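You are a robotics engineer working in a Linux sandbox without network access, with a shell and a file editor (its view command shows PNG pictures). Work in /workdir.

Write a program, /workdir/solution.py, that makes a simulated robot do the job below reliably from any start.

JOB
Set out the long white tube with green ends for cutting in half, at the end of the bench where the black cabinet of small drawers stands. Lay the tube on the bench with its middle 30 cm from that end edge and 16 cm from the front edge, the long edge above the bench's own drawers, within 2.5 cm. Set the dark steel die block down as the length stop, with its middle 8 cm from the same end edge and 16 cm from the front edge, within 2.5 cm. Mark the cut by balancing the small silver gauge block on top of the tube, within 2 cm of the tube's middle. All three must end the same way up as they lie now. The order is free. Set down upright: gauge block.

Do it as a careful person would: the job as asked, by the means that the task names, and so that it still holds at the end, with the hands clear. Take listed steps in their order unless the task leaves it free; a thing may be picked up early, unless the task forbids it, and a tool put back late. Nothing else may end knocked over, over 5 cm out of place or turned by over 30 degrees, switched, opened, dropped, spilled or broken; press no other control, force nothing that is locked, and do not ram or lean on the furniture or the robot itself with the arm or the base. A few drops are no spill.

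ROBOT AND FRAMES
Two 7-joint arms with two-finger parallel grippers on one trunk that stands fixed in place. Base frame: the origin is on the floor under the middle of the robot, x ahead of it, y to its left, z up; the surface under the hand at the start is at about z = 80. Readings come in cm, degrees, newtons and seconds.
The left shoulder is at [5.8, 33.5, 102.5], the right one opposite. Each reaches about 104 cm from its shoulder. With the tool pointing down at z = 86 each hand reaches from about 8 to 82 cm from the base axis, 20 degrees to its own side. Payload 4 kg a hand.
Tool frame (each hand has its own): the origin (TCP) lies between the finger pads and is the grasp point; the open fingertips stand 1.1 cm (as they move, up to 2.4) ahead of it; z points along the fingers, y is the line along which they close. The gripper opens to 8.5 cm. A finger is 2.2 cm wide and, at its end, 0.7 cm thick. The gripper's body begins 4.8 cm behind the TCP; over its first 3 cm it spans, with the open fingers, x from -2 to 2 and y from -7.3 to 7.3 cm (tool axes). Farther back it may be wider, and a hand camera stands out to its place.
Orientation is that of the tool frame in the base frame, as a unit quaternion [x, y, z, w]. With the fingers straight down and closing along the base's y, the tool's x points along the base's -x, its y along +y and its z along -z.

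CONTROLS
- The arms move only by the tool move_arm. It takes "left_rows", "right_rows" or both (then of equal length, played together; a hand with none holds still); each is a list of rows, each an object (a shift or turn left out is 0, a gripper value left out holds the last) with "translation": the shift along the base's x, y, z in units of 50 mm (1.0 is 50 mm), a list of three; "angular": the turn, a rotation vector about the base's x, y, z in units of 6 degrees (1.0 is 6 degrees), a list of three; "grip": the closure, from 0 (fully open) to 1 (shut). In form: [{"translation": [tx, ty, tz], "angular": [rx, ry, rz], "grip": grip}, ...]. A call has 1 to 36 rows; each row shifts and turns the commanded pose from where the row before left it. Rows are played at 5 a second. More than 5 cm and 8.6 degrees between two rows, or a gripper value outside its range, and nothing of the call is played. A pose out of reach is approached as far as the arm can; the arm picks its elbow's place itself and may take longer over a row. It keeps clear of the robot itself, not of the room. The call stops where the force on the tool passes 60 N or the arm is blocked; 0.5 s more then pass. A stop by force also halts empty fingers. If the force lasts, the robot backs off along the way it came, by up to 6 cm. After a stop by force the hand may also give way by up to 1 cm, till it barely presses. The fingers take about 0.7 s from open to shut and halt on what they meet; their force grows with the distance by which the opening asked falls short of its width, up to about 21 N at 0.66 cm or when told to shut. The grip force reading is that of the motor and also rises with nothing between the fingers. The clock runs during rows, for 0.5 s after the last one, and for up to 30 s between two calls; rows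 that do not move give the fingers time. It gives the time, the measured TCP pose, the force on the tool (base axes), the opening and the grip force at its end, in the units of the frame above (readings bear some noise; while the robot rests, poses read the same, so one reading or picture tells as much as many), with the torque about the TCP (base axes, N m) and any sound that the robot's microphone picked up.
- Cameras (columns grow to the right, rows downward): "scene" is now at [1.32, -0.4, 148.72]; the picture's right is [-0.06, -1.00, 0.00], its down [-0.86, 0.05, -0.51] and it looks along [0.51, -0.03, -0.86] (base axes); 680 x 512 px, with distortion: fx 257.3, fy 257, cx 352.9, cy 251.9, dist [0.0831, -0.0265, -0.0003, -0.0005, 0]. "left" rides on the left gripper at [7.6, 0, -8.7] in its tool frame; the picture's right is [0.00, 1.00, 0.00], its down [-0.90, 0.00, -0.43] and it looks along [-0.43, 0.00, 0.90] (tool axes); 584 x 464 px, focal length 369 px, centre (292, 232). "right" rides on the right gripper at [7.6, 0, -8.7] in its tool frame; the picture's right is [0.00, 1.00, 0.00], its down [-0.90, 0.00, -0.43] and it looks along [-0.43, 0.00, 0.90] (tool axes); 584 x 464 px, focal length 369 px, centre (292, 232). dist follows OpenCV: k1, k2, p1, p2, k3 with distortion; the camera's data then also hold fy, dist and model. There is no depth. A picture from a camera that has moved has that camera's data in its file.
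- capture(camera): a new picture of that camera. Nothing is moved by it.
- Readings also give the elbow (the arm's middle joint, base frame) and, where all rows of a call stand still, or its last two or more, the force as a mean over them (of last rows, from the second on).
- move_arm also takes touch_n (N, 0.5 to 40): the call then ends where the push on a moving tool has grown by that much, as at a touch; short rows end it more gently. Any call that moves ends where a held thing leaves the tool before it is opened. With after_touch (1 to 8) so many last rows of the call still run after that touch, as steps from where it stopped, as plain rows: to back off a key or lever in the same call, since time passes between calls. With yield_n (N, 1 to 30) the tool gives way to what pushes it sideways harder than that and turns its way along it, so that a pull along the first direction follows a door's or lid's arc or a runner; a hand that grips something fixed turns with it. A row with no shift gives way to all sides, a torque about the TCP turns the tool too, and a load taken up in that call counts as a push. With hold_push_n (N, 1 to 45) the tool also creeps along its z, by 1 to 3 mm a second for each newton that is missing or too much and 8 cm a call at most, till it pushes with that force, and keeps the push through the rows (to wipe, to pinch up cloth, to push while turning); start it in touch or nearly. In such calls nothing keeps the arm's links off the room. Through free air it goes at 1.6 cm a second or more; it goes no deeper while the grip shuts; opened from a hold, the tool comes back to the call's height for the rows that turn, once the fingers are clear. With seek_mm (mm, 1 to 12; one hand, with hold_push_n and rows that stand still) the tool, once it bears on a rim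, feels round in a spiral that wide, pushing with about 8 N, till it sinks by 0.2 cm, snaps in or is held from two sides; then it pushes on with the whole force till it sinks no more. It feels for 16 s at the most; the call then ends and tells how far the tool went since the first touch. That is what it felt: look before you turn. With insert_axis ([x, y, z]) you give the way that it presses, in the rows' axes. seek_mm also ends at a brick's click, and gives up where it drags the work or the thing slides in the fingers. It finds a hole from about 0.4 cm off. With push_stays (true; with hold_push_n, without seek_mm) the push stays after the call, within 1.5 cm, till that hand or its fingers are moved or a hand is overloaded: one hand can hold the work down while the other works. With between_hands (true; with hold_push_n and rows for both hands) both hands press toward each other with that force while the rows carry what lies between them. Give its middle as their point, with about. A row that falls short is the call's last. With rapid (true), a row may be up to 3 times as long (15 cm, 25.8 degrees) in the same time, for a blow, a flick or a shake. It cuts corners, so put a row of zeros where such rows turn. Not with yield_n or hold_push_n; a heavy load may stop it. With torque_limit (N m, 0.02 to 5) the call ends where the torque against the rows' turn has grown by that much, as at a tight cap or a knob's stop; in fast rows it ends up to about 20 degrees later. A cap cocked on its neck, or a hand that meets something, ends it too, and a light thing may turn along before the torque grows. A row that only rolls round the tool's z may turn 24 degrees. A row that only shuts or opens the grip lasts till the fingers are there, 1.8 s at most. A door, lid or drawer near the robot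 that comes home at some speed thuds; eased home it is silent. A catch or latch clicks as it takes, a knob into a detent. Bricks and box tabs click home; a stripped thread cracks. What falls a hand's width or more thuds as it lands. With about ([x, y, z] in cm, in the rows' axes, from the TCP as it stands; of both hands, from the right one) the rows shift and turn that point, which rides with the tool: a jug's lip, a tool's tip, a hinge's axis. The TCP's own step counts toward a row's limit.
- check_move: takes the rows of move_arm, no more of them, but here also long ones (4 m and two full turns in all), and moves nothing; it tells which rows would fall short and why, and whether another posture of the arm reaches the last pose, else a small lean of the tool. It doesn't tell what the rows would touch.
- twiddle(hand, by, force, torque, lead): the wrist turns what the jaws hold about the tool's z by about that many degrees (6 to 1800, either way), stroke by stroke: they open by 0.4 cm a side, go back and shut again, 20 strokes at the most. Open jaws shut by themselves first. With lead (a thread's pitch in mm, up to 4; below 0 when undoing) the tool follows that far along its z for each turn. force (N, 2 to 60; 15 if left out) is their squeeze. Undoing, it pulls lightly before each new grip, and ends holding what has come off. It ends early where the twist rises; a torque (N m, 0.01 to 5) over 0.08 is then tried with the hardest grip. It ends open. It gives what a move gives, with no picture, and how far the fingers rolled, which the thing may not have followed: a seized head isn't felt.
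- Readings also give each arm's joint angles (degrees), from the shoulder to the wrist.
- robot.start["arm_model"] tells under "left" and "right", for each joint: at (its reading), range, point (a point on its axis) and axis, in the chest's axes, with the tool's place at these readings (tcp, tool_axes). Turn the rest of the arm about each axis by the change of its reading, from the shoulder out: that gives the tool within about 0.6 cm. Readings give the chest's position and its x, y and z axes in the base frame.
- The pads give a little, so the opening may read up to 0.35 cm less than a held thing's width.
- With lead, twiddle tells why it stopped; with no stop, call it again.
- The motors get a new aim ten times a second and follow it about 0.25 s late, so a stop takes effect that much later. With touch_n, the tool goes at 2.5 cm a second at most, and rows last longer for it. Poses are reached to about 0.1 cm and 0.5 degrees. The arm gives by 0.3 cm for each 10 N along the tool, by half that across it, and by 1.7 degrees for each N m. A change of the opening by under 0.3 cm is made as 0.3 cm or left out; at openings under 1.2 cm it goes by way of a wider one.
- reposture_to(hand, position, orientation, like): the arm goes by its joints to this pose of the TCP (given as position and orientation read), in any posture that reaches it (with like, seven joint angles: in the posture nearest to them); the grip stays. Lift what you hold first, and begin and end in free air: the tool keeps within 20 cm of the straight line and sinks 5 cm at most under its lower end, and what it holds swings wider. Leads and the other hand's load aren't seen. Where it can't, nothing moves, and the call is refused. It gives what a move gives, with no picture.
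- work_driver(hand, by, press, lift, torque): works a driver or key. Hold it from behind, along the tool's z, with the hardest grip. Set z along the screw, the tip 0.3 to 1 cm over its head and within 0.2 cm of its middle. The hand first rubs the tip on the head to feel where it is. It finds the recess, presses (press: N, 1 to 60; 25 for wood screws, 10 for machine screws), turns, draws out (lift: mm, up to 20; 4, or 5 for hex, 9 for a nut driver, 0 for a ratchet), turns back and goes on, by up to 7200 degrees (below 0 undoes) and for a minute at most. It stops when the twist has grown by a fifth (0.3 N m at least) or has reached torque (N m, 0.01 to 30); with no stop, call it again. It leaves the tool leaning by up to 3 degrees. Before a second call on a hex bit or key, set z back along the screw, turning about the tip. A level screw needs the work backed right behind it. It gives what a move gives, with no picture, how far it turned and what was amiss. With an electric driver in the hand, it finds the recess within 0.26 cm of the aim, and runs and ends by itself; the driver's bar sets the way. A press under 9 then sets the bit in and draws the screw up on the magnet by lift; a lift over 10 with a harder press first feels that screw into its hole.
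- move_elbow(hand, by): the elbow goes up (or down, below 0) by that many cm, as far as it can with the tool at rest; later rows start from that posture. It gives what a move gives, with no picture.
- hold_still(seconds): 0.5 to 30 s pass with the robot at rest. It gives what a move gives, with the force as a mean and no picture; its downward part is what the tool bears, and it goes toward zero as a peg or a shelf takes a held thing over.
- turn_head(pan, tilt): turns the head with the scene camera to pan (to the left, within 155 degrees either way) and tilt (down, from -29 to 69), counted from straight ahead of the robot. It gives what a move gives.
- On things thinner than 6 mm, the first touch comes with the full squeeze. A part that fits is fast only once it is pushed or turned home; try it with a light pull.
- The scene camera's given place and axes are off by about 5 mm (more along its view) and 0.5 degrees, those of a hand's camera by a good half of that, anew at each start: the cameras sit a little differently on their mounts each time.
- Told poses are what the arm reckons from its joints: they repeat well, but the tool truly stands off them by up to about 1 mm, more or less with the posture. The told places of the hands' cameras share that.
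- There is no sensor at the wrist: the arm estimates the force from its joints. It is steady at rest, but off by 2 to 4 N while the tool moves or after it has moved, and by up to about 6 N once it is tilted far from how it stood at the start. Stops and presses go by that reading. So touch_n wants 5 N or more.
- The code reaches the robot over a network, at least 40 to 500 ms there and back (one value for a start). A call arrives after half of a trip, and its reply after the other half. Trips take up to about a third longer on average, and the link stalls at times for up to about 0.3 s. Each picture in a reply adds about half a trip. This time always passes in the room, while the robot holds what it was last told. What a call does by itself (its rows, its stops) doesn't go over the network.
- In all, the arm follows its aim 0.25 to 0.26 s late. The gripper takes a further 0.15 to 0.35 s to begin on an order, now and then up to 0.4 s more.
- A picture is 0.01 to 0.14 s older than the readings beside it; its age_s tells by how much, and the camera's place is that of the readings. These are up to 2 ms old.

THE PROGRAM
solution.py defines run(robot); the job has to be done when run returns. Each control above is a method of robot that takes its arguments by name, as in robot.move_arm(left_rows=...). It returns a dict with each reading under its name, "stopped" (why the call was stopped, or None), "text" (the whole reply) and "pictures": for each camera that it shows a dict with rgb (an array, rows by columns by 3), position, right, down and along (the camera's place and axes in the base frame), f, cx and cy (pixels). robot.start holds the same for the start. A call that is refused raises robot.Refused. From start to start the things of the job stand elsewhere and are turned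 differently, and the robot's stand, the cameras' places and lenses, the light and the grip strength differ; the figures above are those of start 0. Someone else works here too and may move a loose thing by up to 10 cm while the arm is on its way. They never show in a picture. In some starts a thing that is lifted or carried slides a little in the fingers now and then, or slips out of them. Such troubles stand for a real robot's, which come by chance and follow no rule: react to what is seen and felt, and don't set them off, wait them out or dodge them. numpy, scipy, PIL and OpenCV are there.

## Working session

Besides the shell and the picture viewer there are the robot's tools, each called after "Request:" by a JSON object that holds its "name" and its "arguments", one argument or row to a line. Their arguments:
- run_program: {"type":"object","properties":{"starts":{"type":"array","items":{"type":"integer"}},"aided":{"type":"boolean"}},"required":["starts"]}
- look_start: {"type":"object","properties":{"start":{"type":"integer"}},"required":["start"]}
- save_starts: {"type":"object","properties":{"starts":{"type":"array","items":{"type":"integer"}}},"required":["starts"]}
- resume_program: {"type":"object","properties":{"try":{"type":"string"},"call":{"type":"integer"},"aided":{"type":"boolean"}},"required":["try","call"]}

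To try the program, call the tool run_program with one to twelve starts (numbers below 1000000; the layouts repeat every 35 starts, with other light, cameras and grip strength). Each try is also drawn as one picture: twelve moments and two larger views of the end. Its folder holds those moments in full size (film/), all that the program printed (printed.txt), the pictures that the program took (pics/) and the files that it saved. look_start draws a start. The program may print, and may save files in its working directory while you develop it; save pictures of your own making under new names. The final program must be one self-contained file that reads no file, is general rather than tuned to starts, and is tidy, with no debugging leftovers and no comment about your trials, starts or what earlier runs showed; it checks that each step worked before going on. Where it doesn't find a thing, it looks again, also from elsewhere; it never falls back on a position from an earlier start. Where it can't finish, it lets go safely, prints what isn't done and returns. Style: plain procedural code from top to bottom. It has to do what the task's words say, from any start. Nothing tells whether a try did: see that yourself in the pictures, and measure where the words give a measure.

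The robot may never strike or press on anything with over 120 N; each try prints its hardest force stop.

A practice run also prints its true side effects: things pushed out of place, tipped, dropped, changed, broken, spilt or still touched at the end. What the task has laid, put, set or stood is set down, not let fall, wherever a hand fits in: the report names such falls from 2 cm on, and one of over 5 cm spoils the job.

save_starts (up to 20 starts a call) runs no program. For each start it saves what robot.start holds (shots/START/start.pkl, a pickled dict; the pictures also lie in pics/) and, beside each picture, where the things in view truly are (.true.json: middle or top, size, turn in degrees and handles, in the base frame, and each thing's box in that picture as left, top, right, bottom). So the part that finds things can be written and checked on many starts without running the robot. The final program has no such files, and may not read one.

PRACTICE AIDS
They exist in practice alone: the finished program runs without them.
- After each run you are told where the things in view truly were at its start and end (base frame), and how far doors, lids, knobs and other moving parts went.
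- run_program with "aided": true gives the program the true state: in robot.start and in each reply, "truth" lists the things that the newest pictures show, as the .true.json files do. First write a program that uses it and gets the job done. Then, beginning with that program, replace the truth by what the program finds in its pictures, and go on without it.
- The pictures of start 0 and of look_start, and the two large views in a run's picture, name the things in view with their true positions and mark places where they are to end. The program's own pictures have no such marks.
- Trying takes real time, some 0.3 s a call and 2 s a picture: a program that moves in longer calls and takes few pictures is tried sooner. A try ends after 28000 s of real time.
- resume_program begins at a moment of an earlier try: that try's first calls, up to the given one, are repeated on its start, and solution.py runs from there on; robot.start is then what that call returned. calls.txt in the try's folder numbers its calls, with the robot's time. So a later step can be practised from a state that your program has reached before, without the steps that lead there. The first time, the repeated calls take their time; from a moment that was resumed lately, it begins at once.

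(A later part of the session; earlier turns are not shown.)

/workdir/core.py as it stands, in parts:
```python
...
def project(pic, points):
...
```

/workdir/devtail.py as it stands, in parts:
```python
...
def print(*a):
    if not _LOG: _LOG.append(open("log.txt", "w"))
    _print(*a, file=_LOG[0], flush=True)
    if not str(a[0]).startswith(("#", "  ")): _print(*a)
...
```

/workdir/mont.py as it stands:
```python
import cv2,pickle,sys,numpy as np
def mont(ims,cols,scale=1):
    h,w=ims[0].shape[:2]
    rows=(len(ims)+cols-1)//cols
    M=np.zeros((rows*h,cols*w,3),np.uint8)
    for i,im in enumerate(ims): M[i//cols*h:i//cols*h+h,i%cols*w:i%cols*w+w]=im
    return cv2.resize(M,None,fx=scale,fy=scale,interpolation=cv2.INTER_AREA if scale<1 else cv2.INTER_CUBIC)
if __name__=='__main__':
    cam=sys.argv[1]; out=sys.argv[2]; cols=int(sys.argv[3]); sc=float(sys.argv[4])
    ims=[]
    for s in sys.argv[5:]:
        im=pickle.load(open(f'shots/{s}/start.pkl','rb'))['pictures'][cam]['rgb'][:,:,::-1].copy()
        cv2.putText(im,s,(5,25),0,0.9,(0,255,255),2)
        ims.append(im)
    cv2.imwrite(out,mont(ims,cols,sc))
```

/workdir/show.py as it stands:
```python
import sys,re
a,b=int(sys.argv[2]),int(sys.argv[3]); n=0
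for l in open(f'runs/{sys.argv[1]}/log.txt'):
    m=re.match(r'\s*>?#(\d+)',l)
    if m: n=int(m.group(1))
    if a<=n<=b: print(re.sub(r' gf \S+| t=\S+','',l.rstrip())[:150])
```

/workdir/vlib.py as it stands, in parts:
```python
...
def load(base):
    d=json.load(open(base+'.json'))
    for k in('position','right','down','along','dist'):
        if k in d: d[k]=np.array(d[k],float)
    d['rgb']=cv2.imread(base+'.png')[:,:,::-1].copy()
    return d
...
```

Request:
{"name": "run_program", "arguments": {
  "starts": [11,15,17,19,20,21],
  "aided": true
}}

```text
start 11: the program ran to its end; ended at 194 s after 76 calls; force stops 0; side effects: none; picture: runs/011_start11/film.png
truly, at the start (base frame, cm): shipping tube middle [57.0, -8.3, 80.7], turned 90.0 degrees; crimp die middle [49.6, -25.1, 81.9], turned 106.0 degrees; gauge block middle [48.2, 23.5, 81.0], turned 125.0 degrees; top second small parts cabinet drawer middle [81.5, -0.1, 104.8], slid to 0.0 (shut 0.0, open 12.5); second left small parts cabinet drawer middle [81.5, 9.6, 97.5], slid to 0.0 (shut 0.0, open 12.5); second second small parts cabinet drawer middle [81.5, -0.1, 97.5], slid to 0.0 (shut 0.0, open 12.5); third left small parts cabinet drawer middle [81.5, 9.6, 90.2], slid to 0.0 (shut 0.0, open 12.5); top third small parts cabinet drawer middle [81.5, -9.9, 104.8], slid to 0.0 (shut 0.0, open 12.5); third second small parts cabinet drawer middle [81.5, -0.1, 90.2], slid to 0.0 (shut 0.0, open 12.5); oil can middle [75.0, 25.0, 89.3], turned -90.0 degrees; second third small parts cabinet drawer middle [81.5, -9.9, 97.5], slid to 0.0 (shut 0.0, open 12.5); third third small parts cabinet drawer middle [81.5, -9.9, 90.2], slid to 0.0 (shut 0.0, open 12.5); bottom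 left small parts cabinet drawer middle [81.5, 9.6, 82.9], slid to 0.0 (shut 0.0, open 12.5); top right small parts cabinet drawer middle [81.5, -19.5, 104.8], slid to 0.0 (shut 0.0, open 12.5); bottom second small parts cabinet drawer middle [81.5, -0.1, 82.9], slid to 0.0 (shut 0.0, open 12.5); second right small parts cabinet drawer middle [81.5, -19.5, 97.5], slid to 0.0 (shut 0.0, open 12.5)
truly, at the end (base frame, cm): shipping tube middle [36.2, -5.1, 80.7], turned 89.0 degrees; crimp die middle [36.3, -26.9, 81.9], turned 90.0 degrees; gauge block middle [36.0, -5.2, 82.4], turned 89.0 degrees; tweezers middle [34.6, 43.6, 80.5], turned -90.0 degrees; demagnetiser run button middle [57.2, 45.8, 86.8], slid to -0.0 (shut 0.0, open 0.4); rag middle [55.1, 34.5, 80.2], its own corners [[65.8, 31.8, 80.1], [65.7, 31.9, 80.3], [46.2, 28.7, 80.3], [46.1, 28.5, 80.1]], 59% lying open; press punch middle [39.0, 64.7, 80.9], turned -90.0 degrees; demagnetiser power switch middle [56.8, 66.8, 86.2], turned to 0.0 degrees (shut 0.0, open 90.0)
truly, parts that move: top second small parts cabinet drawer slides from 0 (shut) to 125 (open) mm: 0 at the start, 0 to 0 on the way, 0 at the end; second left small parts cabinet drawer slides from 0 (shut) to 125 (open) mm: 0 at the start, 0 to 0 on the way, 0 at the end; second second small parts cabinet drawer slides from 0 (shut) to 125 (open) mm: 0 at the start, 0 to 0 on the way, 0 at the end; third left small parts cabinet drawer slides from 0 (shut) to 125 (open) mm: 0 at the start, 0 to 0 on the way, 0 at the end; top third small parts cabinet drawer slides from 0 (shut) to 125 (open) mm: 0 at the start, 0 to 0 on the way, 0 at the end; third second small parts cabinet drawer slides from 0 (shut) to 125 (open) mm: 0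 at the start, 0 to 0 on the way, 0 at the end; second third small parts cabinet drawer slides from 0 (shut) to 125 (open) mm: 0 at the start, 0 to 0 on the way, 0 at the end; third third small parts cabinet drawer slides from 0 (shut) to 125 (open) mm: 0 at the start, 0 to 0 on the way, 0 at the end
All three things are in place.

start 15: the program ran to its end; ended at 242 s after 99 calls; force stops 0; side effects: none; picture: runs/011_start15/film.png
truly, at the start (base frame, cm): shipping tube middle [54.7, -8.8, 80.7], turned 90.0 degrees; tool bench top [55.5, 75.0, 80.0], turned 90.0 degrees; crimp die middle [46.5, -29.3, 81.9], turned -129.0 degrees; gauge block middle [48.8, 17.6, 81.0], turned -158.0 degrees; top right small parts cabinet drawer middle [81.5, -19.5, 104.8], slid to 0.0 (shut 0.0, open 12.5); second right small parts cabinet drawer middle [81.5, -19.5, 97.5], slid to 0.0 (shut 0.0, open 12.5); top left small parts cabinet drawer middle [81.5, 9.6, 104.8], slid to 0.0 (shut 0.0, open 12.5); top second small parts cabinet drawer middle [81.5, -0.1, 104.8], slid to 0.0 (shut 0.0, open 12.5); third right small parts cabinet drawer middle [81.5, -19.5, 90.2], slid to 0.0 (shut 0.0, open 12.5); second left small parts cabinet drawer middle [81.5, 9.6, 97.5], slid to 0.0 (shut 0.0, open 12.5); second second small parts cabinet drawer middle [81.5, -0.1, 97.5], slid to 0.0 (shut 0.0, open 12.5); top third small parts cabinet drawer middle [81.5, -9.8, 104.8], slid to 0.0 (shut 0.0, open 12.5); second third small parts cabinet drawer middle [81.5, -9.8, 97.5], slid to 0.0 (shut 0.0, open 12.5); bottom right small parts cabinet drawer middle [81.5, -19.5, 82.9], slid to 0.0 (shut 0.0, open 12.5); third left small parts cabinet drawer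 middle [81.5, 9.6, 90.2], slid to 0.0 (shut 0.0, open 12.5); rag middle [55.1, 34.5, 80.2], its own corners [[65.8, 31.8, 80.1], [65.7, 31.9, 80.3], [46.2, 28.7, 80.3], [46.1, 28.5, 80.1]], 59% lying open
truly, at the end (base frame, cm): shipping tube middle [36.2, -5.0, 80.7], turned 90.0 degrees; crimp die middle [36.2, -27.0, 81.9], turned -91.0 degrees; gauge block middle [36.4, -4.7, 82.4], turned -90.0 degrees; tweezers middle [34.6, 45.9, 80.5], turned -90.0 degrees; demagnetiser run button middle [57.2, 45.8, 86.8], slid to -0.0 (shut 0.0, open 0.4); rag middle [55.1, 34.5, 80.2], its own corners [[65.8, 31.8, 80.1], [65.7, 31.9, 80.3], [46.2, 28.7, 80.3], [46.1, 28.5, 80.1]], 59% lying open; press punch middle [39.0, 64.7, 80.9], turned -90.0 degrees; demagnetiser power switch middle [56.7, 66.8, 86.2], turned to 0.0 degrees (shut 0.0, open 90.0)
truly, parts that move: top right small parts cabinet drawer slides from 0 (shut) to 125 (open) mm: 0 at the start, 0 to 0 on the way, 0 at the end; second right small parts cabinet drawer slides from 0 (shut) to 125 (open) mm: 0 at the start, 0 to 0 on the way, 0 at the end; top left small parts cabinet drawer slides from 0 (shut) to 125 (open) mm: 0 at the start, 0 to 0 on the way, 0 at the end; top second small parts cabinet drawer slides from 0 (shut) to 125 (open) mm: 0 at the start, 0 to 0 on the way, 0 at the end; third right small parts cabinet drawer slides from 0 (shut) to 125 (open) mm: 0 at the start, 0 to 0 on the way, 0 at the end; second left small parts cabinet drawer slides from 0 (shut) to 125 (open) mm: 0 at the start, 0 to 0 on the way, 0 at the end; second second small parts cabinet drawer slides from 0 (shut) to 125 (open) mm: 0 at the start, 0 to 0 on the way, 0 at the end; top third small parts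 cabinet drawer slides from 0 (shut) to 125 (open) mm: 0 at the start, 0 to 0 on the way, 0 at the end
All three things are in place.

start 17: the program ran to its end; ended at 242 s after 99 calls; force stops 0; side effects: none; picture: runs/011_start17/film.png
truly, at the start (base frame, cm): shipping tube middle [65.7, -7.0, 80.7], turned 90.0 degrees; tool bench top [65.5, 80.0, 80.0], turned 90.0 degrees; crimp die middle [55.8, -22.3, 81.9], turned 89.0 degrees; gauge block middle [57.6, 22.7, 81.0], turned -130.0 degrees; rag middle [65.1, 39.6, 80.2], its own corners [[75.8, 36.8, 80.1], [75.7, 36.9, 80.3], [56.2, 33.7, 80.3], [56.1, 33.5, 80.1]], 59% lying open
truly, at the end (base frame, cm): shipping tube middle [46.2, 0.2, 80.7], turned 90.0 degrees; crimp die middle [46.0, -21.9, 81.9], turned 90.0 degrees; gauge block middle [46.1, 0.6, 82.4], turned -90.0 degrees; tweezers middle [46.4, 50.0, 80.5], turned -90.0 degrees; demagnetiser run button middle [67.2, 50.8, 86.8], slid to -0.0 (shut 0.0, open 0.4); rag middle [65.1, 39.6, 80.2], its own corners [[75.8, 36.8, 80.1], [75.7, 36.9, 80.3], [56.2, 33.7, 80.3], [56.1, 33.5, 80.1]], 59% lying open; press punch middle [49.0, 69.7, 80.9], turned -90.0 degrees
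truly, parts that move: demagnetiser run button slides from 0 (shut) to 4 (open) mm: -0 at the start, -0 to -0 on the way, -0 at the end; tool bench upper drawer slides from 0 (shut) to 336 (open) mm: 0 at the start, 0 to 0 on the way, 0 at the end; top right small parts cabinet drawer slides from 0 (shut) to 125 (open) mm: 0 at the start, 0 to 0 on the way, 0 at the end; second right small parts cabinet drawer slides from 0 (shut) to 125 (open) mm: 0 at the start, 0 to 0 on the way, 0 at the end; top third small parts cabinet drawer slides from 0 (shut) to 125 (open) mm: 0 at the start, 0 to 0 on the way, 0 at the end; second third small parts cabinet drawer slides from 0 (shut) to 125 (open) mm: 0 at the start, 0 to 0 on the way, 0 at the end; third right small parts cabinet drawer slides from 0 (shut) to 125 (open) mm: 0 at the start, 0 to 0 on the way, 0 at the end; third third small parts cabinet drawer slides from 0 (shut) to 125 (open) mm: 0 at the start, 0 to 0 on the way, 0 at the end
All three things are in place.

start 19: the program ran to its end; ended at 227 s after 106 calls; force stops 0; side effects: none; picture: runs/011_start19/film.png
truly, at the start (base frame, cm): shipping tube middle [53.7, -9.4, 80.7], turned 90.0 degrees; crimp die middle [45.7, -28.2, 81.9], turned -136.0 degrees; gauge block middle [47.6, 12.9, 81.0], turned 55.0 degrees; top second small parts cabinet drawer middle [81.5, -0.1, 104.8], slid to 0.0 (shut 0.0, open 12.5); top left small parts cabinet drawer middle [81.5, 9.6, 104.8], slid to 0.0 (shut 0.0, open 12.5); second second small parts cabinet drawer middle [81.5, -0.1, 97.5], slid to 0.0 (shut 0.0, open 12.5); second left small parts cabinet drawer middle [81.5, 9.6, 97.5], slid to 0.0 (shut 0.0, open 12.5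); top third small parts cabinet drawer middle [81.5, -9.8, 104.8], slid to 0.0 (shut 0.0, open 12.5); third second small parts cabinet drawer middle [81.5, -0.1, 90.2], slid to 0.0 (shut 0.0, open 12.5); second third small parts cabinet drawer middle [81.5, -9.8, 97.5], slid to 0.0 (shut 0.0, open 12.5); third left small parts cabinet drawer middle [81.5, 9.6, 90.2], slid to 0.0 (shut 0.0, open 12.5); oil can middle [75.0, 25.1, 89.3], turned -90.0 degrees; third third small parts cabinet drawer middle [81.5, -9.8, 90.2], slid to 0.0 (shut 0.0, open 12.5); bottom second small parts cabinet drawer middle [81.5, -0.1, 82.9], slid to 0.0 (shut 0.0, open 12.5); bottom left small parts cabinet drawer middle [81.5, 9.6, 82.9], slid to 0.0 (shut 0.0, open 12.5); top right small parts cabinet drawer middle [81.5, -19.5, 104.8], slid to 0.0 (shut 0.0, open 12.5)
truly, at the end (base frame, cm): shipping tube middle [35.6, -5.1, 80.7], turned 90.0 degrees; tool bench top [55.5, 75.0, 80.0], turned 90.0 degrees; crimp die middle [35.6, -27.5, 81.9], turned -180.0 degrees; gauge block middle [35.7, -5.2, 82.4], turned 90.0 degrees; tweezers middle [32.8, 45.0, 80.5], turned -90.0 degrees; demagnetiser run button middle [57.2, 45.8, 86.8], slid to -0.0 (shut 0.0, open 0.4); rag middle [55.1, 34.5, 80.2], its own corners [[65.8, 31.8, 80.1], [65.7, 31.9, 80.3], [46.2, 28.7, 80.3], [46.1, 28.5, 80.1]], 59% lying open; press punch middle [39.0, 64.7, 80.9], turned -90.0 degrees; demagnetiser power switch middle [56.7, 66.8, 86.2], turned to 0.0 degrees (shut 0.0, open 90.0)
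truly, parts that move: top second small parts cabinet drawer slides from 0 (shut) to 125 (open) mm: 0 at the start, 0 to 0 on the way, 0 at the end; top left small parts cabinet drawer slides from 0 (shut) to 125 (open) mm: 0 at the start, 0 to 0 on the way, 0 at the end; second second small parts cabinet drawer slides from 0 (shut) to 125 (open) mm: 0 at the start, 0 to 0 on the way, 0 at the end; second left small parts cabinet drawer slides from 0 (shut) to 125 (open) mm: 0 at the start, 0 to 0 on the way, 0 at the end; top third small parts cabinet drawer slides from 0 (shut) to 125 (open) mm: 0 at the start, 0 to 0 on the way, 0 at the end; third second small parts cabinet drawer slides from 0 (shut) to 125 (open) mm: 0 at the start, 0 to 0 on the way, 0 at the end; second third small parts cabinet drawer slides from 0 (shut) to 125 (open) mm: 0 at the start, 0 to 0 on the way, 0 at the end; third left small parts cabinet drawer slides from 0 (shut) to 125 (open) mm: 0 at the start, 0 to 0 on the way, 0 at the end
All three things are in place.

start 20: the program ran to its end; ended at 162 s after 74 calls; force stops 0; side effects: none; picture: runs/011_start20/film.png
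truly, at the start (base frame, cm): shipping tube middle [65.7, -5.8, 80.7], turned 90.0 degrees; crimp die middle [50.4, -20.3, 81.9], turned 13.0 degrees; gauge block middle [51.6, 27.8, 81.0], turned 177.0 degrees; top right small parts cabinet drawer middle [86.5, -14.5, 104.8], slid to 0.0 (shut 0.0, open 12.5); second right small parts cabinet drawer middle [86.5, -14.5, 97.5], slid to 0.0 (shut 0.0, open 12.5); third right small parts cabinet drawer middle [86.5, -14.5, 90.2], slid to 0.0 (shut 0.0, open 12.5); top third small parts cabinet drawer middle [86.5, -4.8, 104.8], slid to 0.0 (shut 0.0, open 12.5); second third small parts cabinet drawer middle [86.5, -4.8, 97.5], slid to 0.0 (shut 0.0, open 12.5); third third small parts cabinet drawer middle [86.5, -4.8, 90.2], slid to 0.0 (shut 0.0, open 12.5); bottom right small parts cabinet drawer middle [86.5, -14.5, 82.9], slid to 0.0 (shut 0.0, open 12.5); rag middle [60.1, 39.5, 80.2], its own corners [[70.8, 36.8, 80.1], [70.7, 36.9, 80.3], [51.2, 33.7, 80.3], [51.1, 33.5, 80.1]], 59% lying open; tool bench upper drawer middle [44.4, -3.0, 64.1], slid to 0.0 (shut 0.0, open 33.6); top left small parts cabinet drawer middle [86.5, 14.6, 104.8], slid to 0.0 (shut 0.0, open 12.5); bottom third small parts cabinet drawer middle [86.5, -4.8, 82.9], slid to 0.0 (shut 0.0, open 12.5); top second small parts cabinet drawer middle [86.5, 4.9, 104.8], slid to 0.0 (shut 0.0, open 12.5); second second small parts cabinet drawer middle [86.5, 4.9, 97.5], slid to 0.0 (shut 0.0, open 12.5)
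truly, at the end (base frame, cm): shipping tube middle [40.7, 0.3, 80.7], turned 90.0 degrees; tool bench top [60.5, 80.0, 80.0], turned 90.0 degrees; crimp die middle [40.7, -21.5, 81.9], turned 0.0 degrees; gauge block middle [40.8, 0.4, 82.4], turned -89.0 degrees; tweezers middle [39.6, 50.0, 80.5], turned -90.0 degrees; demagnetiser run button middle [62.2, 50.8, 86.8], slid to -0.0 (shut 0.0, open 0.4); rag middle [60.1, 39.5, 80.2], its own corners [[70.8, 36.8, 80.1], [70.7, 36.9, 80.3], [51.2, 33.7, 80.3], [51.1, 33.5, 80.1]], 59% lying open; press punch middle [44.0, 69.7, 80.9], turned -90.0 degrees
truly, parts that move: top right small parts cabinet drawer slides from 0 (shut) to 125 (open) mm: 0 at the start, 0 to 0 on the way, 0 at the end; second right small parts cabinet drawer slides from 0 (shut) to 125 (open) mm: 0 at the start, 0 to 0 on the way, 0 at the end; third right small parts cabinet drawer slides from 0 (shut) to 125 (open) mm: 0 at the start, 0 to 0 on the way, 0 at the end; top third small parts cabinet drawer slides from 0 (shut) to 125 (open) mm: 0 at the start, 0 to 0 on the way, 0 at the end; second third small parts cabinet drawer slides from 0 (shut) to 125 (open) mm: 0 at the start, 0 to 0 on the way, 0 at the end; third third small parts cabinet drawer slides from 0 (shut) to 125 (open) mm: 0 at the start, 0 to 0 on the way, 0 at the end; bottom right small parts cabinet drawer slides from 0 (shut) to 125 (open) mm: 0 at the start, 0 to 0 on the way, 0 at the end; tool bench upper drawer slides from 0 (shut) to 336 (open) mm: 0 at the start, 0 to 0 on the way, 0 at the end
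All three things are in place.

start 21: the program ran to its end; ended at 180 s after 74 calls; force stops 0; side effects: none; picture: runs/011_start21/film.png
truly, at the start (base frame, cm): shipping tube middle [63.4, -1.9, 80.7], turned 90.0 degrees; tool bench top [55.5, 85.0, 80.0], turned 90.0 degrees; crimp die middle [46.4, -16.5, 81.9], turned 35.0 degrees; gauge block middle [45.1, 22.1, 81.0], turned 133.0 degrees; top right small parts cabinet drawer middle [81.5, -9.5, 104.8], slid to 0.0 (shut 0.0, open 12.5); second right small parts cabinet drawer middle [81.5, -9.5, 97.5], slid to 0.0 (shut 0.0, open 12.5); top left small parts cabinet drawer middle [81.5, 19.6, 104.8], slid to 0.0 (shut 0.0, open 12.5); third right small parts cabinet drawer middle [81.5, -9.5, 90.2], slid to 0.0 (shut 0.0, open 12.5); top second small parts cabinet drawer middle [81.5, 9.9, 104.8], slid to 0.0 (shut 0.0, open 12.5); second left small parts cabinet drawer middle [81.5, 19.6, 97.5], slid to 0.0 (shut 0.0, open 12.5); second second small parts cabinet drawer middle [81.5, 9.9, 97.5], slid to 0.0 (shut 0.0, open 12.5); top third small parts cabinet drawer middle [81.5, 0.2, 104.8], slid to 0.0 (shut 0.0, open 12.5); second third small parts cabinet drawer middle [81.5, 0.2, 97.5], slid to 0.0 (shut 0.0, open 12.5); bottom right small parts cabinet drawer middle [81.5, -9.5, 82.9], slid to 0.0 (shut 0.0, open 12.5); rag middle [55.1, 44.5, 80.2], its own corners [[65.8, 41.8, 80.1], [65.7, 41.9, 80.3], [46.2, 38.7, 80.3], [46.1, 38.5, 80.1]], 59% lying open; third left small parts cabinet drawer middle [81.5, 19.6, 90.2], slid to 0.0 (shut 0.0, open 12.5)
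truly, at the end (base frame, cm): shipping tube middle [36.0, 5.2, 80.7], turned 90.0 degrees; tool bench top [55.5, 85.0, 80.0], turned 90.0 degrees; crimp die middle [35.7, -16.9, 81.9], turned 0.0 degrees; gauge block middle [36.0, 5.2, 82.4], turned 90.0 degrees; tweezers middle [34.6, 56.8, 80.5], turned -90.0 degrees; demagnetiser run button middle [57.2, 55.8, 86.8], slid to -0.0 (shut 0.0, open 0.4); rag middle [55.1, 44.5, 80.2], its own corners [[65.8, 41.8, 80.1], [65.7, 41.9, 80.3], [46.2, 38.7, 80.3], [46.1, 38.5, 80.1]], 59% lying open; press punch middle [39.0, 74.7, 80.9], turned -90.0 degrees
truly, parts that move: top right small parts cabinet drawer slides from 0 (shut) to 125 (open) mm: 0 at the start, 0 to 0 on the way, 0 at the end; second right small parts cabinet drawer slides from 0 (shut) to 125 (open) mm: 0 at the start, 0 to 0 on the way, 0 at the end; top left small parts cabinet drawer slides from 0 (shut) to 125 (open) mm: 0 at the start, 0 to 0 on the way, 0 at the end; third right small parts cabinet drawer slides from 0 (shut) to 125 (open) mm: 0 at the start, 0 to 0 on the way, 0 at the end; top second small parts cabinet drawer slides from 0 (shut) to 125 (open) mm: 0 at the start, 0 to 0 on the way, 0 at the end; second left small parts cabinet drawer slides from 0 (shut) to 125 (open) mm: 0 at the start, 0 to 0 on the way, 0 at the end; second second small parts cabinet drawer slides from 0 (shut) to 125 (open) mm: 0 at the start, 0 to 0 on the way, 0 at the end; top third small parts cabinet drawer slides from 0 (shut) to 125 (open) mm: 0 at the start, 0 to 0 on the way, 0 at the end
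All three things are in place.
```

```bash
cd /workdir && python summ.py '011*'; grep -h reposture runs/011*/log.txt
```

```text
011_start11 calls 76 picks 3 | All three things are in place. |  | die [0.93, 0.91, 0.9, 0.91, 0.91] block [0.8, 0.4, 0.53, 0.76, 0.87, 0.76, 0.88, 0.82, 0.86]
011_start15 calls 99 picks 5 | All three things are in place. | #37 SLIP; #38 carry False; #66 SLIP; #67 carry False | die [0.89, 0.89, 0.91, 0.85, 0.85] block [0.83, 0.3, 0.49, 0.83, 0.82, 0.3, 0.45, 0.81, 0.83, 0.76, 0.74, 0.76, 0.64]
011_start17 calls 99 picks 5 | All three things are in place. | #21 SLIP; #24 carry False; #60 block moved [4.6 0.7 0. ]; #60 block moved [2.7 0.4 0. ]; #66 SLIP; #67 carry False | die [0.94, 0.95, 0.92, 0.95, 0.92, 0.94, 0.95] block [0.79, 0.41, 0.39, 0.79, 0.9, 0.83, 0.31, 0.21, 0.76, 0.81, 0.75, 0.72, 0.7, 0.77]
011_start19 calls 106 picks 5 | All three things are in place. | #33 SLIP; #36 carry False; #43 SLIP; #46 carry False | die [0.92, 0.94, 0.89, 0.93, 0.91, 0.94, 0.91, 0.92, 0.93] block [0.71, 0.58, 0.6, 0.64, 0.55, 0.73, 0.44, 0.48, 0.74, 0.85, 0.73, 0.76, 0.72, 0.77]
011_start20 calls 74 picks 3 | All three things are in place. |  | die [0.94, 0.92, 0.89, 0.92, 0.92] block [0.74, 0.44, 0.41, 0.75, 0.71, 0.67, 0.7, 0.65, 0.55]
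011_start21 calls 74 picks 3 | All three things are in place. |  | die [0.93, 0.93, 0.94, 0.93, 0.93] block [0.87, 0.39, 0.51, 0.8, 0.86, 0.79, 0.82, 0.8, 0.83]
#3 t=23.2 reposture right [35.97, -42.0, 107.98] w 8.53 [-41.1, 1.3, -24.7, 99.1, 0.6, 79.7, 166.3] None
#3 t=22.0 reposture right [36.0, -41.98, 108.01] w 8.53 [-45.1, 1.6, -29.0, 98.9, 0.9, 79.8, 166.0] None
```

View /workdir/runs/011_start15/film.png

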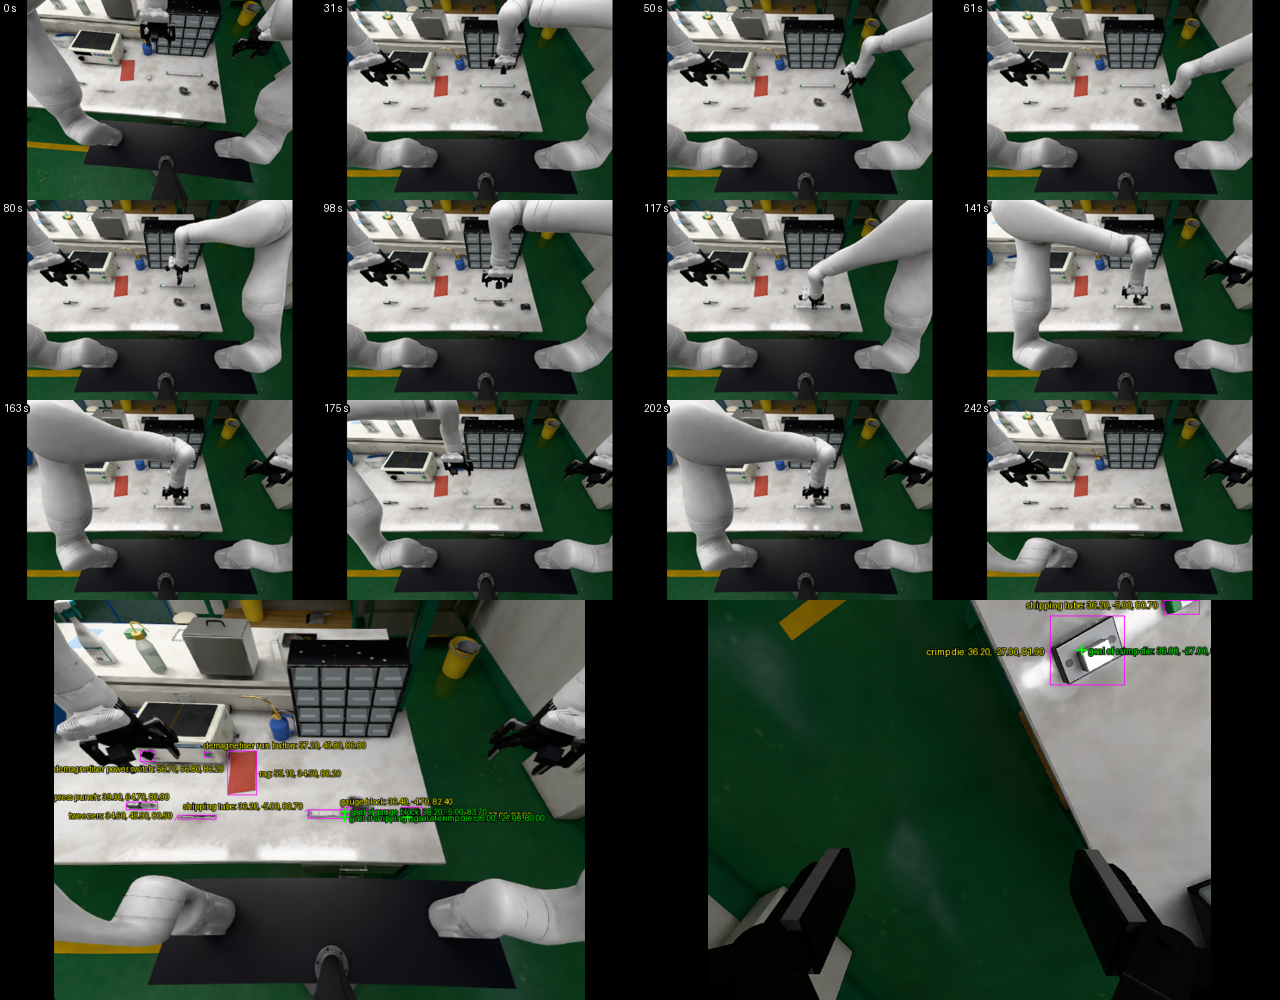

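```bash
cd /workdir && cat > widths.py <<'E'
import glob,re
for d in sorted(glob.glob('runs/00[89]*')+glob.glob('runs/01*')):
    try: L=open(d+'/log.txt').read().split('\n')
    except: continue
    ws=[]
    for i,l in enumerate(L):
        if re.match(r'\s+>#\d+ pick True',l):
            j=i-1
            while not L[j].startswith('#'): j-=1
            m=re.match(r'#(\d+) t=(\S+) (\w+) .*? w (\S+) gf (\S+)',L[j])
            ws.append(f"{m.group(3)[0]}{m.group(4)}/{m.group(5)}")
    print(d[5:],' '.join(ws))
E
python widths.py; python show.py 011_start17 58 82 | cut -c1-200
```

```text
009_start12 r3.99/40.8 r2.19/40.9 l1.8/40.6
009_start18 r4.0/39.2 r2.21/39.9 l1.79/40.4
009_start24 r4.0/40.7 r2.21/41.5 l1.8/41.3
009_start27 r6.0/35.5 r2.2/35.9 l1.8/35.3
009_start30 r4.0/23.3 r2.2/23.3 l1.79/22.3
009_start33 r4.02/28.5 r4.02/29.3 r2.18/29.2 l1.79/29.6 l1.79/28.4
009_start34 r4.0/38.9 r2.21/39.3 l1.79/38.0
009_start6 r3.99/34.6 r3.99/34.9 r2.2/35.0 l1.78/35.4
010_start1 r4.0/29.6 r2.2/29.8 l1.8/30.3
010_start11 
010_start13 r4.0/32.5 r2.21/32.4 l1.79/32.9
010_start14 r4.0/26.9 r2.2/26.7 l1.8/26.7
010_start15 
010_start16 r4.01/42.8 r2.21/42.4 l1.8/42.7
010_start2 r4.02/37.9 r2.18/38.1 l1.79/37.4
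010_start5 r4.0/20.6 r4.0/20.5 r2.2/21.2 l1.8/20.9 l1.8/21.4
010_start7 r4.0/27.8 r2.18/28.2 l1.81/28.0
010_start9 r4.0/37.3 r2.2/37.5 l1.79/37.9
011_start11 r4.0/28.9 r2.2/29.1 l1.8/28.8
011_start15 r4.0/43.7 r2.2/43.8 r2.2/43.3 l1.81/43.8 l1.81/43.6
011_start17 r4.0/32.9 r4.0/33.0 r2.21/32.9 l1.79/33.1 l1.79/32.8
011_start19 r4.0/20.9 r4.0/20.9 r4.0/20.5 r2.2/21.1 l1.8/20.9
011_start20 r3.99/40.0 r2.19/39.7 l1.8/40.0
011_start21 r4.0/33.7 r2.2/33.4 l1.79/33.8
  >#58 spot_box block [57.11 23.11] 50.0 err [-0.49  0.41] 0.0 score 0.79
  >#59 tube_ends_from_head [array([ 45.89663522, -13.65480971]), array([45.90816031, 12.75304002])]
#60 left n=8  [57.16, 23.03, 88.53] w 8.53 F [-0.6, 1.5, 1.4]
   TRUE gauge block [62.2, 23.4, 81.0] -133.0 tilt 0 [80.0, 82.0]
   TRUE gauge block [64.9, 23.8, 81.0] -133.0 tilt 0 [80.0, 82.0]
  >#61 spot_box block [64.48 23.89] 46.0 err [-0.42  0.09] -1.0 score 0.90
#62 left n=3  [64.42, 23.92, 88.46] w 8.53 F [-0.1, 1.4, -0.3]
  >#63 spot_box block [64.4  23.89] 45.0 err [-0.5   0.09] -2.0 score 0.83
#64 left n=12 {'touch_n': 6.0} [64.4, 23.97, 82.66] w 4.24 F [-0.8, 0.4, 2.1]
#65 left n=1  [64.39, 23.98, 82.64] w 1.79 F [-1.0, 0.2, 2.2]
   TRUE gauge block [64.6, 24.2, 81.0] -135.0 tilt 0 [80.0, 82.0]
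  >#65 pick True
#66 left n=35  [62.08, 20.12, 84.37] w 0.0 F [-0.6, 1.7, 0.9] stopped in row 10 (left hand): the held thing left the tool; the comma
   TRUE gauge block [63.7, 22.7, 81.0] -127.0 tilt 0 [80.0, 82.0]
#67 left n=3  [62.15, 20.15, 88.56] w 0.0 F [-1.0, 1.4, 0.6]
  >#67 carry False
#68 left n=19  [45.95, 0.16, 92.51] w 8.53 F [1.0, 0.3, 0.2]
  >#69 spot_tube [46.23 -0.14] -90.1 err [ 0.03 -0.34] -0.1
  >#69 spot_box block [46.16 10.43] 85.0 err [-17.54 -12.27] 32.0 score 0.31
#70 left n=26  [46.2, -0.11, 92.54] w 8.53 F [-2.3, 0.7, 1.9]
  >#71 spot_tube [45.86  0.63] -90.2 err [-0.34  0.43] -0.2
  >#71 spot_box block [44.98 -9.97] 87.0 err [-18.72 -32.67] 34.0 score 0.21
  >#71 inspect_tube True
#72 left n=8  [60.02, 20.08, 103.0] w 8.53 F [0.1, -0.1, 0.7]
  >#73 spot_box block [63.21 23.13] 54.0 err [-0.49  0.43] 1.0 score 0.76
  >#74 tube_ends_from_head [array([ 45.88468637, -13.65511755]), array([45.88191737, 12.74804784])]
#75 left n=8  [63.24, 23.11, 88.53] w 8.53 F [-2.0, 0.4, 1.8]
  >#76 spot_box block [63.17 22.65] 52.0 err [-0.53 -0.05] -1.0 score 0.81
#77 left n=12 {'touch_n': 6.0} [63.11, 22.59, 82.68] w 4.21 F [-1.3, 3.8, 0.4]
#78 left n=1  [63.15, 22.62, 82.78] w 1.79 F [-1.7, 2.8, 2.2]
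   TRUE gauge block [63.4, 23.0, 81.0] -128.0 tilt 0 [80.0, 82.0]
  >#78 pick True
#79 left n=33  [50.67, 0.34, 84.25] w 1.79 F [-0.8, 1.9, -0.1]
   TRUE gauge block [50.7, 0.8, 82.5] -90.0 tilt 0 [81.5, 83.5]
  >#79 carry True
  >#80 tube_ends_from_head [array([ 45.90379926, -13.66038121]), array([45.90749885, 12.74718446])]
#81 left n=10  [46.09, 0.25, 85.86] w 1.79 F [-1.8, 2.5, -0.9]
   TRUE gauge block [46.1, 0.7, 84.1] -90.0 tilt 0 [83.1, 85.1]
  >#81 carry True
#82 left n=12 {'touch_n': 6.0} [46.12, 0.22, 84.17] w 1.79 F [-0.1, -0.5, 2.7] stopped in row 10 (left hand): TOUCH as muc
   TRUE gauge block [46.1, 0.6, 82.4] -90.0 tilt 0 [81.4, 83.4]
  >#82 lower True
```

```bash
cd /workdir && cat caps.py | head -40; python - <<'E'
import sys,pickle,glob,cv2,numpy as np
sys.path.insert(0,'.')
import core
tiles=[]
for f in ['runs/011_start17/cap_058.pkl','runs/011_start17/cap_061.pkl','runs/011_start17/cap_063.pkl','runs/011_start17/cap_076.pkl']+sorted(glob.glob('runs/011_start20/cap_0[4-7]*.pkl'))+sorted(glob.glob('runs/011_start21/cap_0[5-7]*.pkl')):
    c=pickle.load(open(f,'rb'))
    if c['cam']=='scene' or 'gauge block' not in c['fresh']: continue
    p=dict(c['pic']); rgb=cv2.imdecode(p['rgb'],1)
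    uv=core.project(p,np.array(c['truth']['gauge block']['centre'],float)).astype(int)
    d=np.linalg.norm(np.array(c['truth']['gauge block']['centre'])-p['position'])
    r=int(369*3.2/d)
    t=cv2.getRectSubPix(rgb,(2*r,2*r),(float(uv[0]),float(uv[1])))
    t=cv2.resize(t,(240,240),interpolation=cv2.INTER_CUBIC)
    cv2.putText(t,f[9:-4],(2,12),0,0.4,(255,0,0),1)
    tiles.append(t)
tiles=tiles[:20]
while len(tiles)%5: tiles.append(np.zeros_like(tiles[0]))
cv2.imwrite('view/blocks_close.png',np.vstack([np.hstack(tiles[i:i+5]) for i in range(0,len(tiles),5)])[...,::-1])
print(pickle.load(open('runs/011_start17/cap_058.pkl','rb'))['truth']['gauge block'])
E
```

```text
import pickle,cv2,numpy as np,sys,glob
from mont import mont
def loadcap(f):
    d=pickle.load(open(f,'rb')); d['pic']['rgb']=cv2.imdecode(d['pic']['rgb'],cv2.IMREAD_COLOR); return d
if __name__=='__main__':
    out=sys.argv[1]; cols=int(sys.argv[2]); sc=float(sys.argv[3]); ims=[]
    for f in sys.argv[4:]:
        d=loadcap(f); im=cv2.resize(d['pic']['rgb'][:,:,::-1].copy(),(584,464)); cv2.putText(im,f[5:],(5,20),0,0.6,(0,0,255),2); ims.append(im)
    cv2.imwrite(out,mont(ims,cols,sc))
def jobfor(d, corner=None):
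    import core
    T=d['truth']; c=np.array(T['tool bench']['top'][:2])-[35.5,110] if corner is None else np.array(corner,float)
    class R:
        def capture(s,camera): return {"pictures":{camera:d['pic']}}
    job={"robot":R(),"state":d['state'],"seen":{},"corner":c,"turn":0.0,"cabinet":53.8,"block_floor":80.0}
    return job, core.look(job,d['cam'])
{'name': 'gauge block', 'centre': [57.6, 22.7, 81.0], 'size': [3.5, 1.8, 2.0], 'yaw': -130.0, 'tilt': 0, 'foot_top_z': [80.0, 82.0]}
```

View /workdir/view/blocks_close.png

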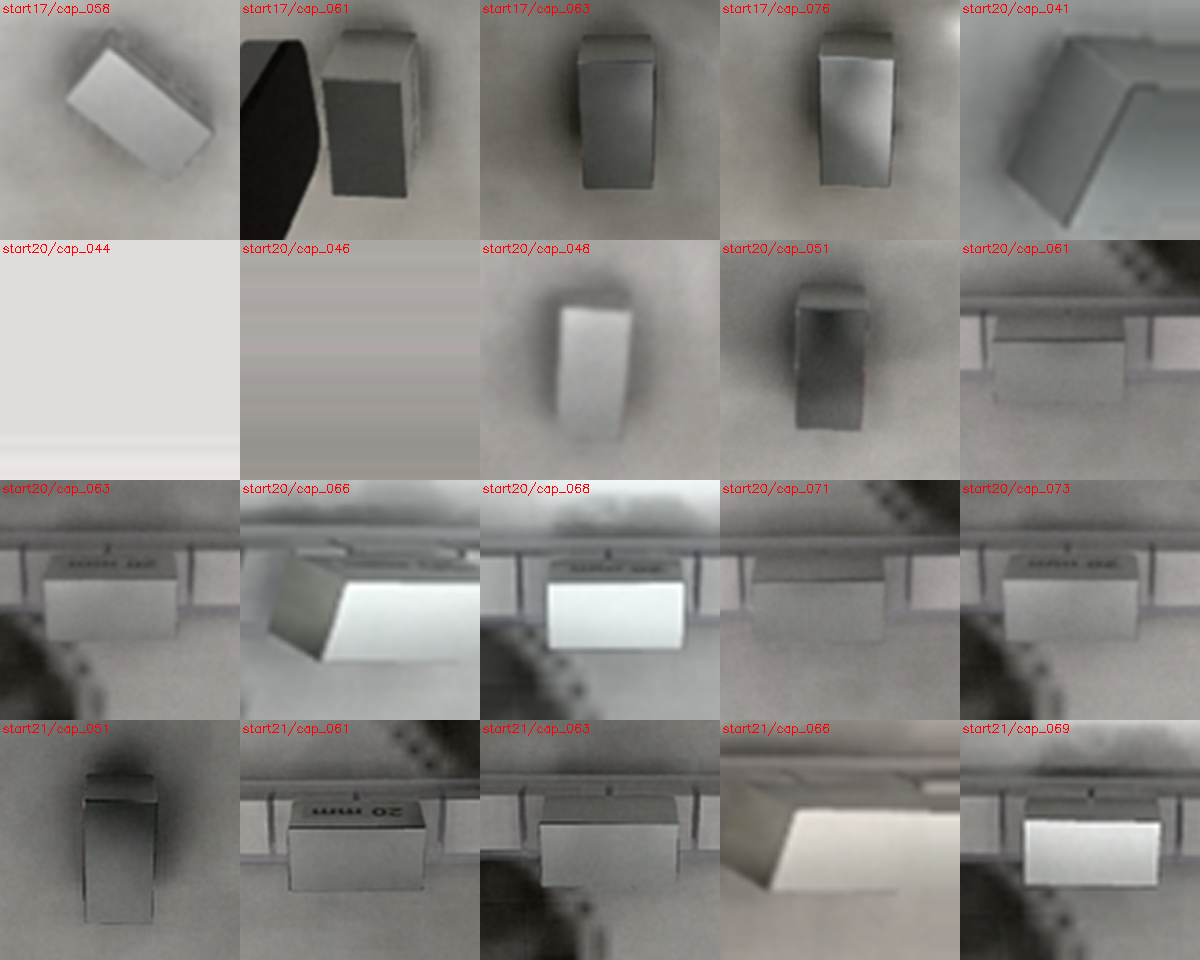

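```bash
cd /workdir && python - <<'E'
import glob,re
for d in sorted(glob.glob('runs/0*')):
    try: L=open(d+'/log.txt').read().split('\n')
    except:
        try: L=open(d+'/printed.txt').read().split('\n')
        except: continue
    for i,l in enumerate(L):
        if 'left the tool' in l:
            m=re.match(r'#(\d+) t=(\S+) (\w+) n=(\d+).*?(\[.*?\]) w (\S+).*row (\d+)',l)
            t=[x.strip()[5:70] for x in L[i+1:i+3] if 'TRUE' in x]
            print(d[5:], m.groups() if m else l[:100], t[:1])
E
grep -h "tilt [1-9]" runs/*/log.txt | sort | uniq -c | sort -rn | head
```

```text
006_start22 ('60', '122.1', 'right', '31', '[50.17, -2.18, 83.71]', '0.0', '20') ['shipping tube [51.0, -2.5, 80.7] 92.0 tilt 0 [80.0, 81.4]']
007_start3 ('50', '92.4', 'right', '13', '[40.94, 5.49, 84.38]', '0.0', '1') []
008_start3 ('21', '39.2', 'right', '18', '[48.07, -20.33, 84.44]', '2.0', '9') ['crimp die [48.9, -19.6, 81.9] -158.0 tilt 0 [80.0, 83.8]']
008_start3 ('33', '65.6', 'right', '20', '[41.89, -16.71, 84.53]', '2.04', '20') ['crimp die [43.7, -16.4, 81.9] 178.0 tilt 0 [80.0, 83.8]']
009_start33 ('23', '40.6', 'right', '19', '[46.37, -25.43, 84.37]', '2.96', '7') ['crimp die [48.1, -25.1, 81.9] 39.0 tilt 0 [80.0, 83.8]']
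009_start33 ('78', '160.8', 'left', '32', '[45.3, 10.54, 84.43]', '0.0', '13') ['gauge block [46.0, 12.6, 81.0] -178.0 tilt 0 [80.0, 82.0]']
009_start6 ('29', '51.5', 'right', '19', '[49.34, -9.75, 84.39]', '2.97', '7') ['crimp die [49.2, -9.0, 81.9] -68.0 tilt 0 [80.0, 83.8]']
010_start5 ('21', '38.7', 'right', '19', '[51.49, -27.11, 84.39]', '2.8', '8') ['crimp die [52.3, -26.8, 81.9] 90.0 tilt 0 [80.0, 83.8]']
010_start5 ('68', '132.5', 'left', '36', '[57.71, 18.79, 84.39]', '0.0', '11') ['gauge block [58.6, 20.1, 81.0] 37.0 tilt 0 [80.0, 82.0]']
011_start15 ('37', '92.5', 'right', '10', '[39.78, -4.96, 84.32]', '0.0', '7') ['shipping tube [42.4, -5.1, 80.7] 89.0 tilt 0 [80.0, 81.4]']
011_start15 ('66', '156.2', 'left', '31', '[47.7, 14.45, 84.4]', '0.0', '8') ['gauge block [48.5, 16.1, 81.0] -152.0 tilt 0 [80.0, 82.0]']
011_start17 ('21', '44.5', 'right', '15', '[54.11, -22.17, 84.37]', '2.99', '6') ['crimp die [55.0, -22.4, 81.9] 89.0 tilt 0 [80.0, 83.8]']
011_start17 ('66', '150.1', 'left', '35', '[62.08, 20.12, 84.37]', '0.0', '10') ['gauge block [63.7, 22.7, 81.0] -127.0 tilt 0 [80.0, 82.0]']
011_start19 ('33', '62.0', 'right', '15', '[43.12, -27.71, 84.46]', '2.02', '7') ['crimp die [43.8, -26.8, 81.9] -149.0 tilt 0 [80.0, 83.8]']
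011_start19 ('43', '84.0', 'right', '14', '[42.31, -26.85, 84.48]', '2.02', '6') ['crimp die [42.6, -26.3, 81.9] -155.0 tilt 0 [80.0, 83.8]']
      1    TRUE shipping tube [49.5, 4.9, 82.3] 90.0 tilt 1 [81.5, 83.2]
      1    TRUE shipping tube [49.2, 0.2, 82.0] 90.0 tilt 1 [81.2, 82.7]
      1    TRUE shipping tube [49.1, 0.2, 82.5] 90.0 tilt 1 [81.7, 83.3]
      1    TRUE shipping tube [49.0, 0.0, 82.5] 90.0 tilt 1 [81.7, 83.4]
      1    TRUE shipping tube [44.3, -5.2, 82.3] 90.0 tilt 1 [81.5, 83.2]
      1    TRUE shipping tube [44.3, -5.0, 82.2] 90.0 tilt 1 [81.4, 83.1]
      1    TRUE shipping tube [44.0, 5.1, 82.4] 90.0 tilt 1 [81.6, 83.3]
      1    TRUE shipping tube [43.7, -5.2, 81.6] 90.0 tilt 1 [80.9, 82.4]
      1    TRUE shipping tube [42.4, -5.0, 82.4] 89.0 tilt 1 [81.7, 83.1]
      1    TRUE shipping tube [41.5, 5.3, 80.7] 90.0 tilt 1 [80.0, 81.4]
```

```bash
cd /workdir && python - <<'E'
import glob,re,pickle,numpy as np
rows=[]
for d in sorted(glob.glob('runs/009*')+glob.glob('runs/01*')):
    L=open(d+'/log.txt').read().split('\n'); z=0; ontube=False
    for l in L:
        m=re.match(r'#(\d+) t=(\S+) (\w+) .*?\[(\S+), (\S+), (\S+)\] w',l)
        if m: z=float(m.group(6))
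        m=re.match(r'\s+>#(\d+) spot_box (\w+) \[(.*?)\] (\S+) err \[(.*?)\] (\S+) score (\S+)',l)
        if m:
            e=np.linalg.norm([float(x) for x in m.group(5).split()])
            rows.append((m.group(2),'far' if z>100 else 'tube' if abs(z-92.5)<0.3 or abs(z-97.5)<0.3 else 'close',e<1.2,float(m.group(7)),d[5:]+'#'+m.group(1),round(e,1),m.group(6)))
for k in('die','block'):
    for v in('far','close','tube'):
        t=sorted([r for r in rows if r[:3]==(k,v,True)],key=lambda r:r[3]); f=sorted([r for r in rows if r[:3]==(k,v,False)],key=lambda r:-r[3])
        print(k,v,'true',len(t),[(r[3],r[4]) for r in t[:6]]); print('    false',len(f),[(r[3],r[4],r[5]) for r in f[:6]])
E
```

```text
die far true 161 [(0.84, '010_start7#10'), (0.85, '011_start15#27'), (0.85, '011_start15#91'), (0.87, '010_start1#68'), (0.87, '010_start2#8'), (0.87, '010_start7#22')]
    false 2 [(0.85, '010_start7#12', np.float64(30.4)), (0.67, '010_start7#20', np.float64(34.2))]
die close true 30 [(0.87, '010_start7#24'), (0.88, '009_start18#20'), (0.88, '010_start2#18'), (0.89, '010_start5#28'), (0.89, '011_start19#30'), (0.89, '011_start20#18')]
    false 1 [(0.49, '009_start6#20', np.float64(2.0))]
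die tube true 0 []
    false 0 []
block far true 53 [(0.69, '010_start14#15'), (0.71, '009_start33#70'), (0.71, '011_start19#13'), (0.72, '009_start34#13'), (0.72, '010_start16#52'), (0.73, '009_start33#15')]
    false 8 [(0.64, '011_start19#20', np.float64(24.2)), (0.6, '011_start19#18', np.float64(25.4)), (0.59, '010_start14#20', np.float64(27.7)), (0.58, '010_start14#18', np.float64(24.8)), (0.58, '011_start19#16', np.float64(21.7)), (0.57, '010_start14#23', np.float64(23.9))]
block close true 29 [(0.67, '010_start14#67'), (0.71, '011_start20#51'), (0.72, '009_start12#59'), (0.74, '010_start16#55'), (0.76, '010_start2#60'), (0.78, '010_start1#53')]
    false 0 []
block tube true 88 [(0.55, '011_start20#73'), (0.63, '009_start12#80'), (0.63, '010_start14#87'), (0.64, '009_start12#70'), (0.64, '011_start15#98'), (0.65, '011_start20#71')]
    false 52 [(0.57, '010_start1#48', np.float64(26.4)), (0.53, '011_start11#47', np.float64(35.1)), (0.52, '010_start5#73', np.float64(33.4)), (0.51, '010_start7#52', np.float64(23.9)), (0.51, '010_start9#46', np.float64(33.1)), (0.51, '011_start21#46', np.float64(22.8))]
```

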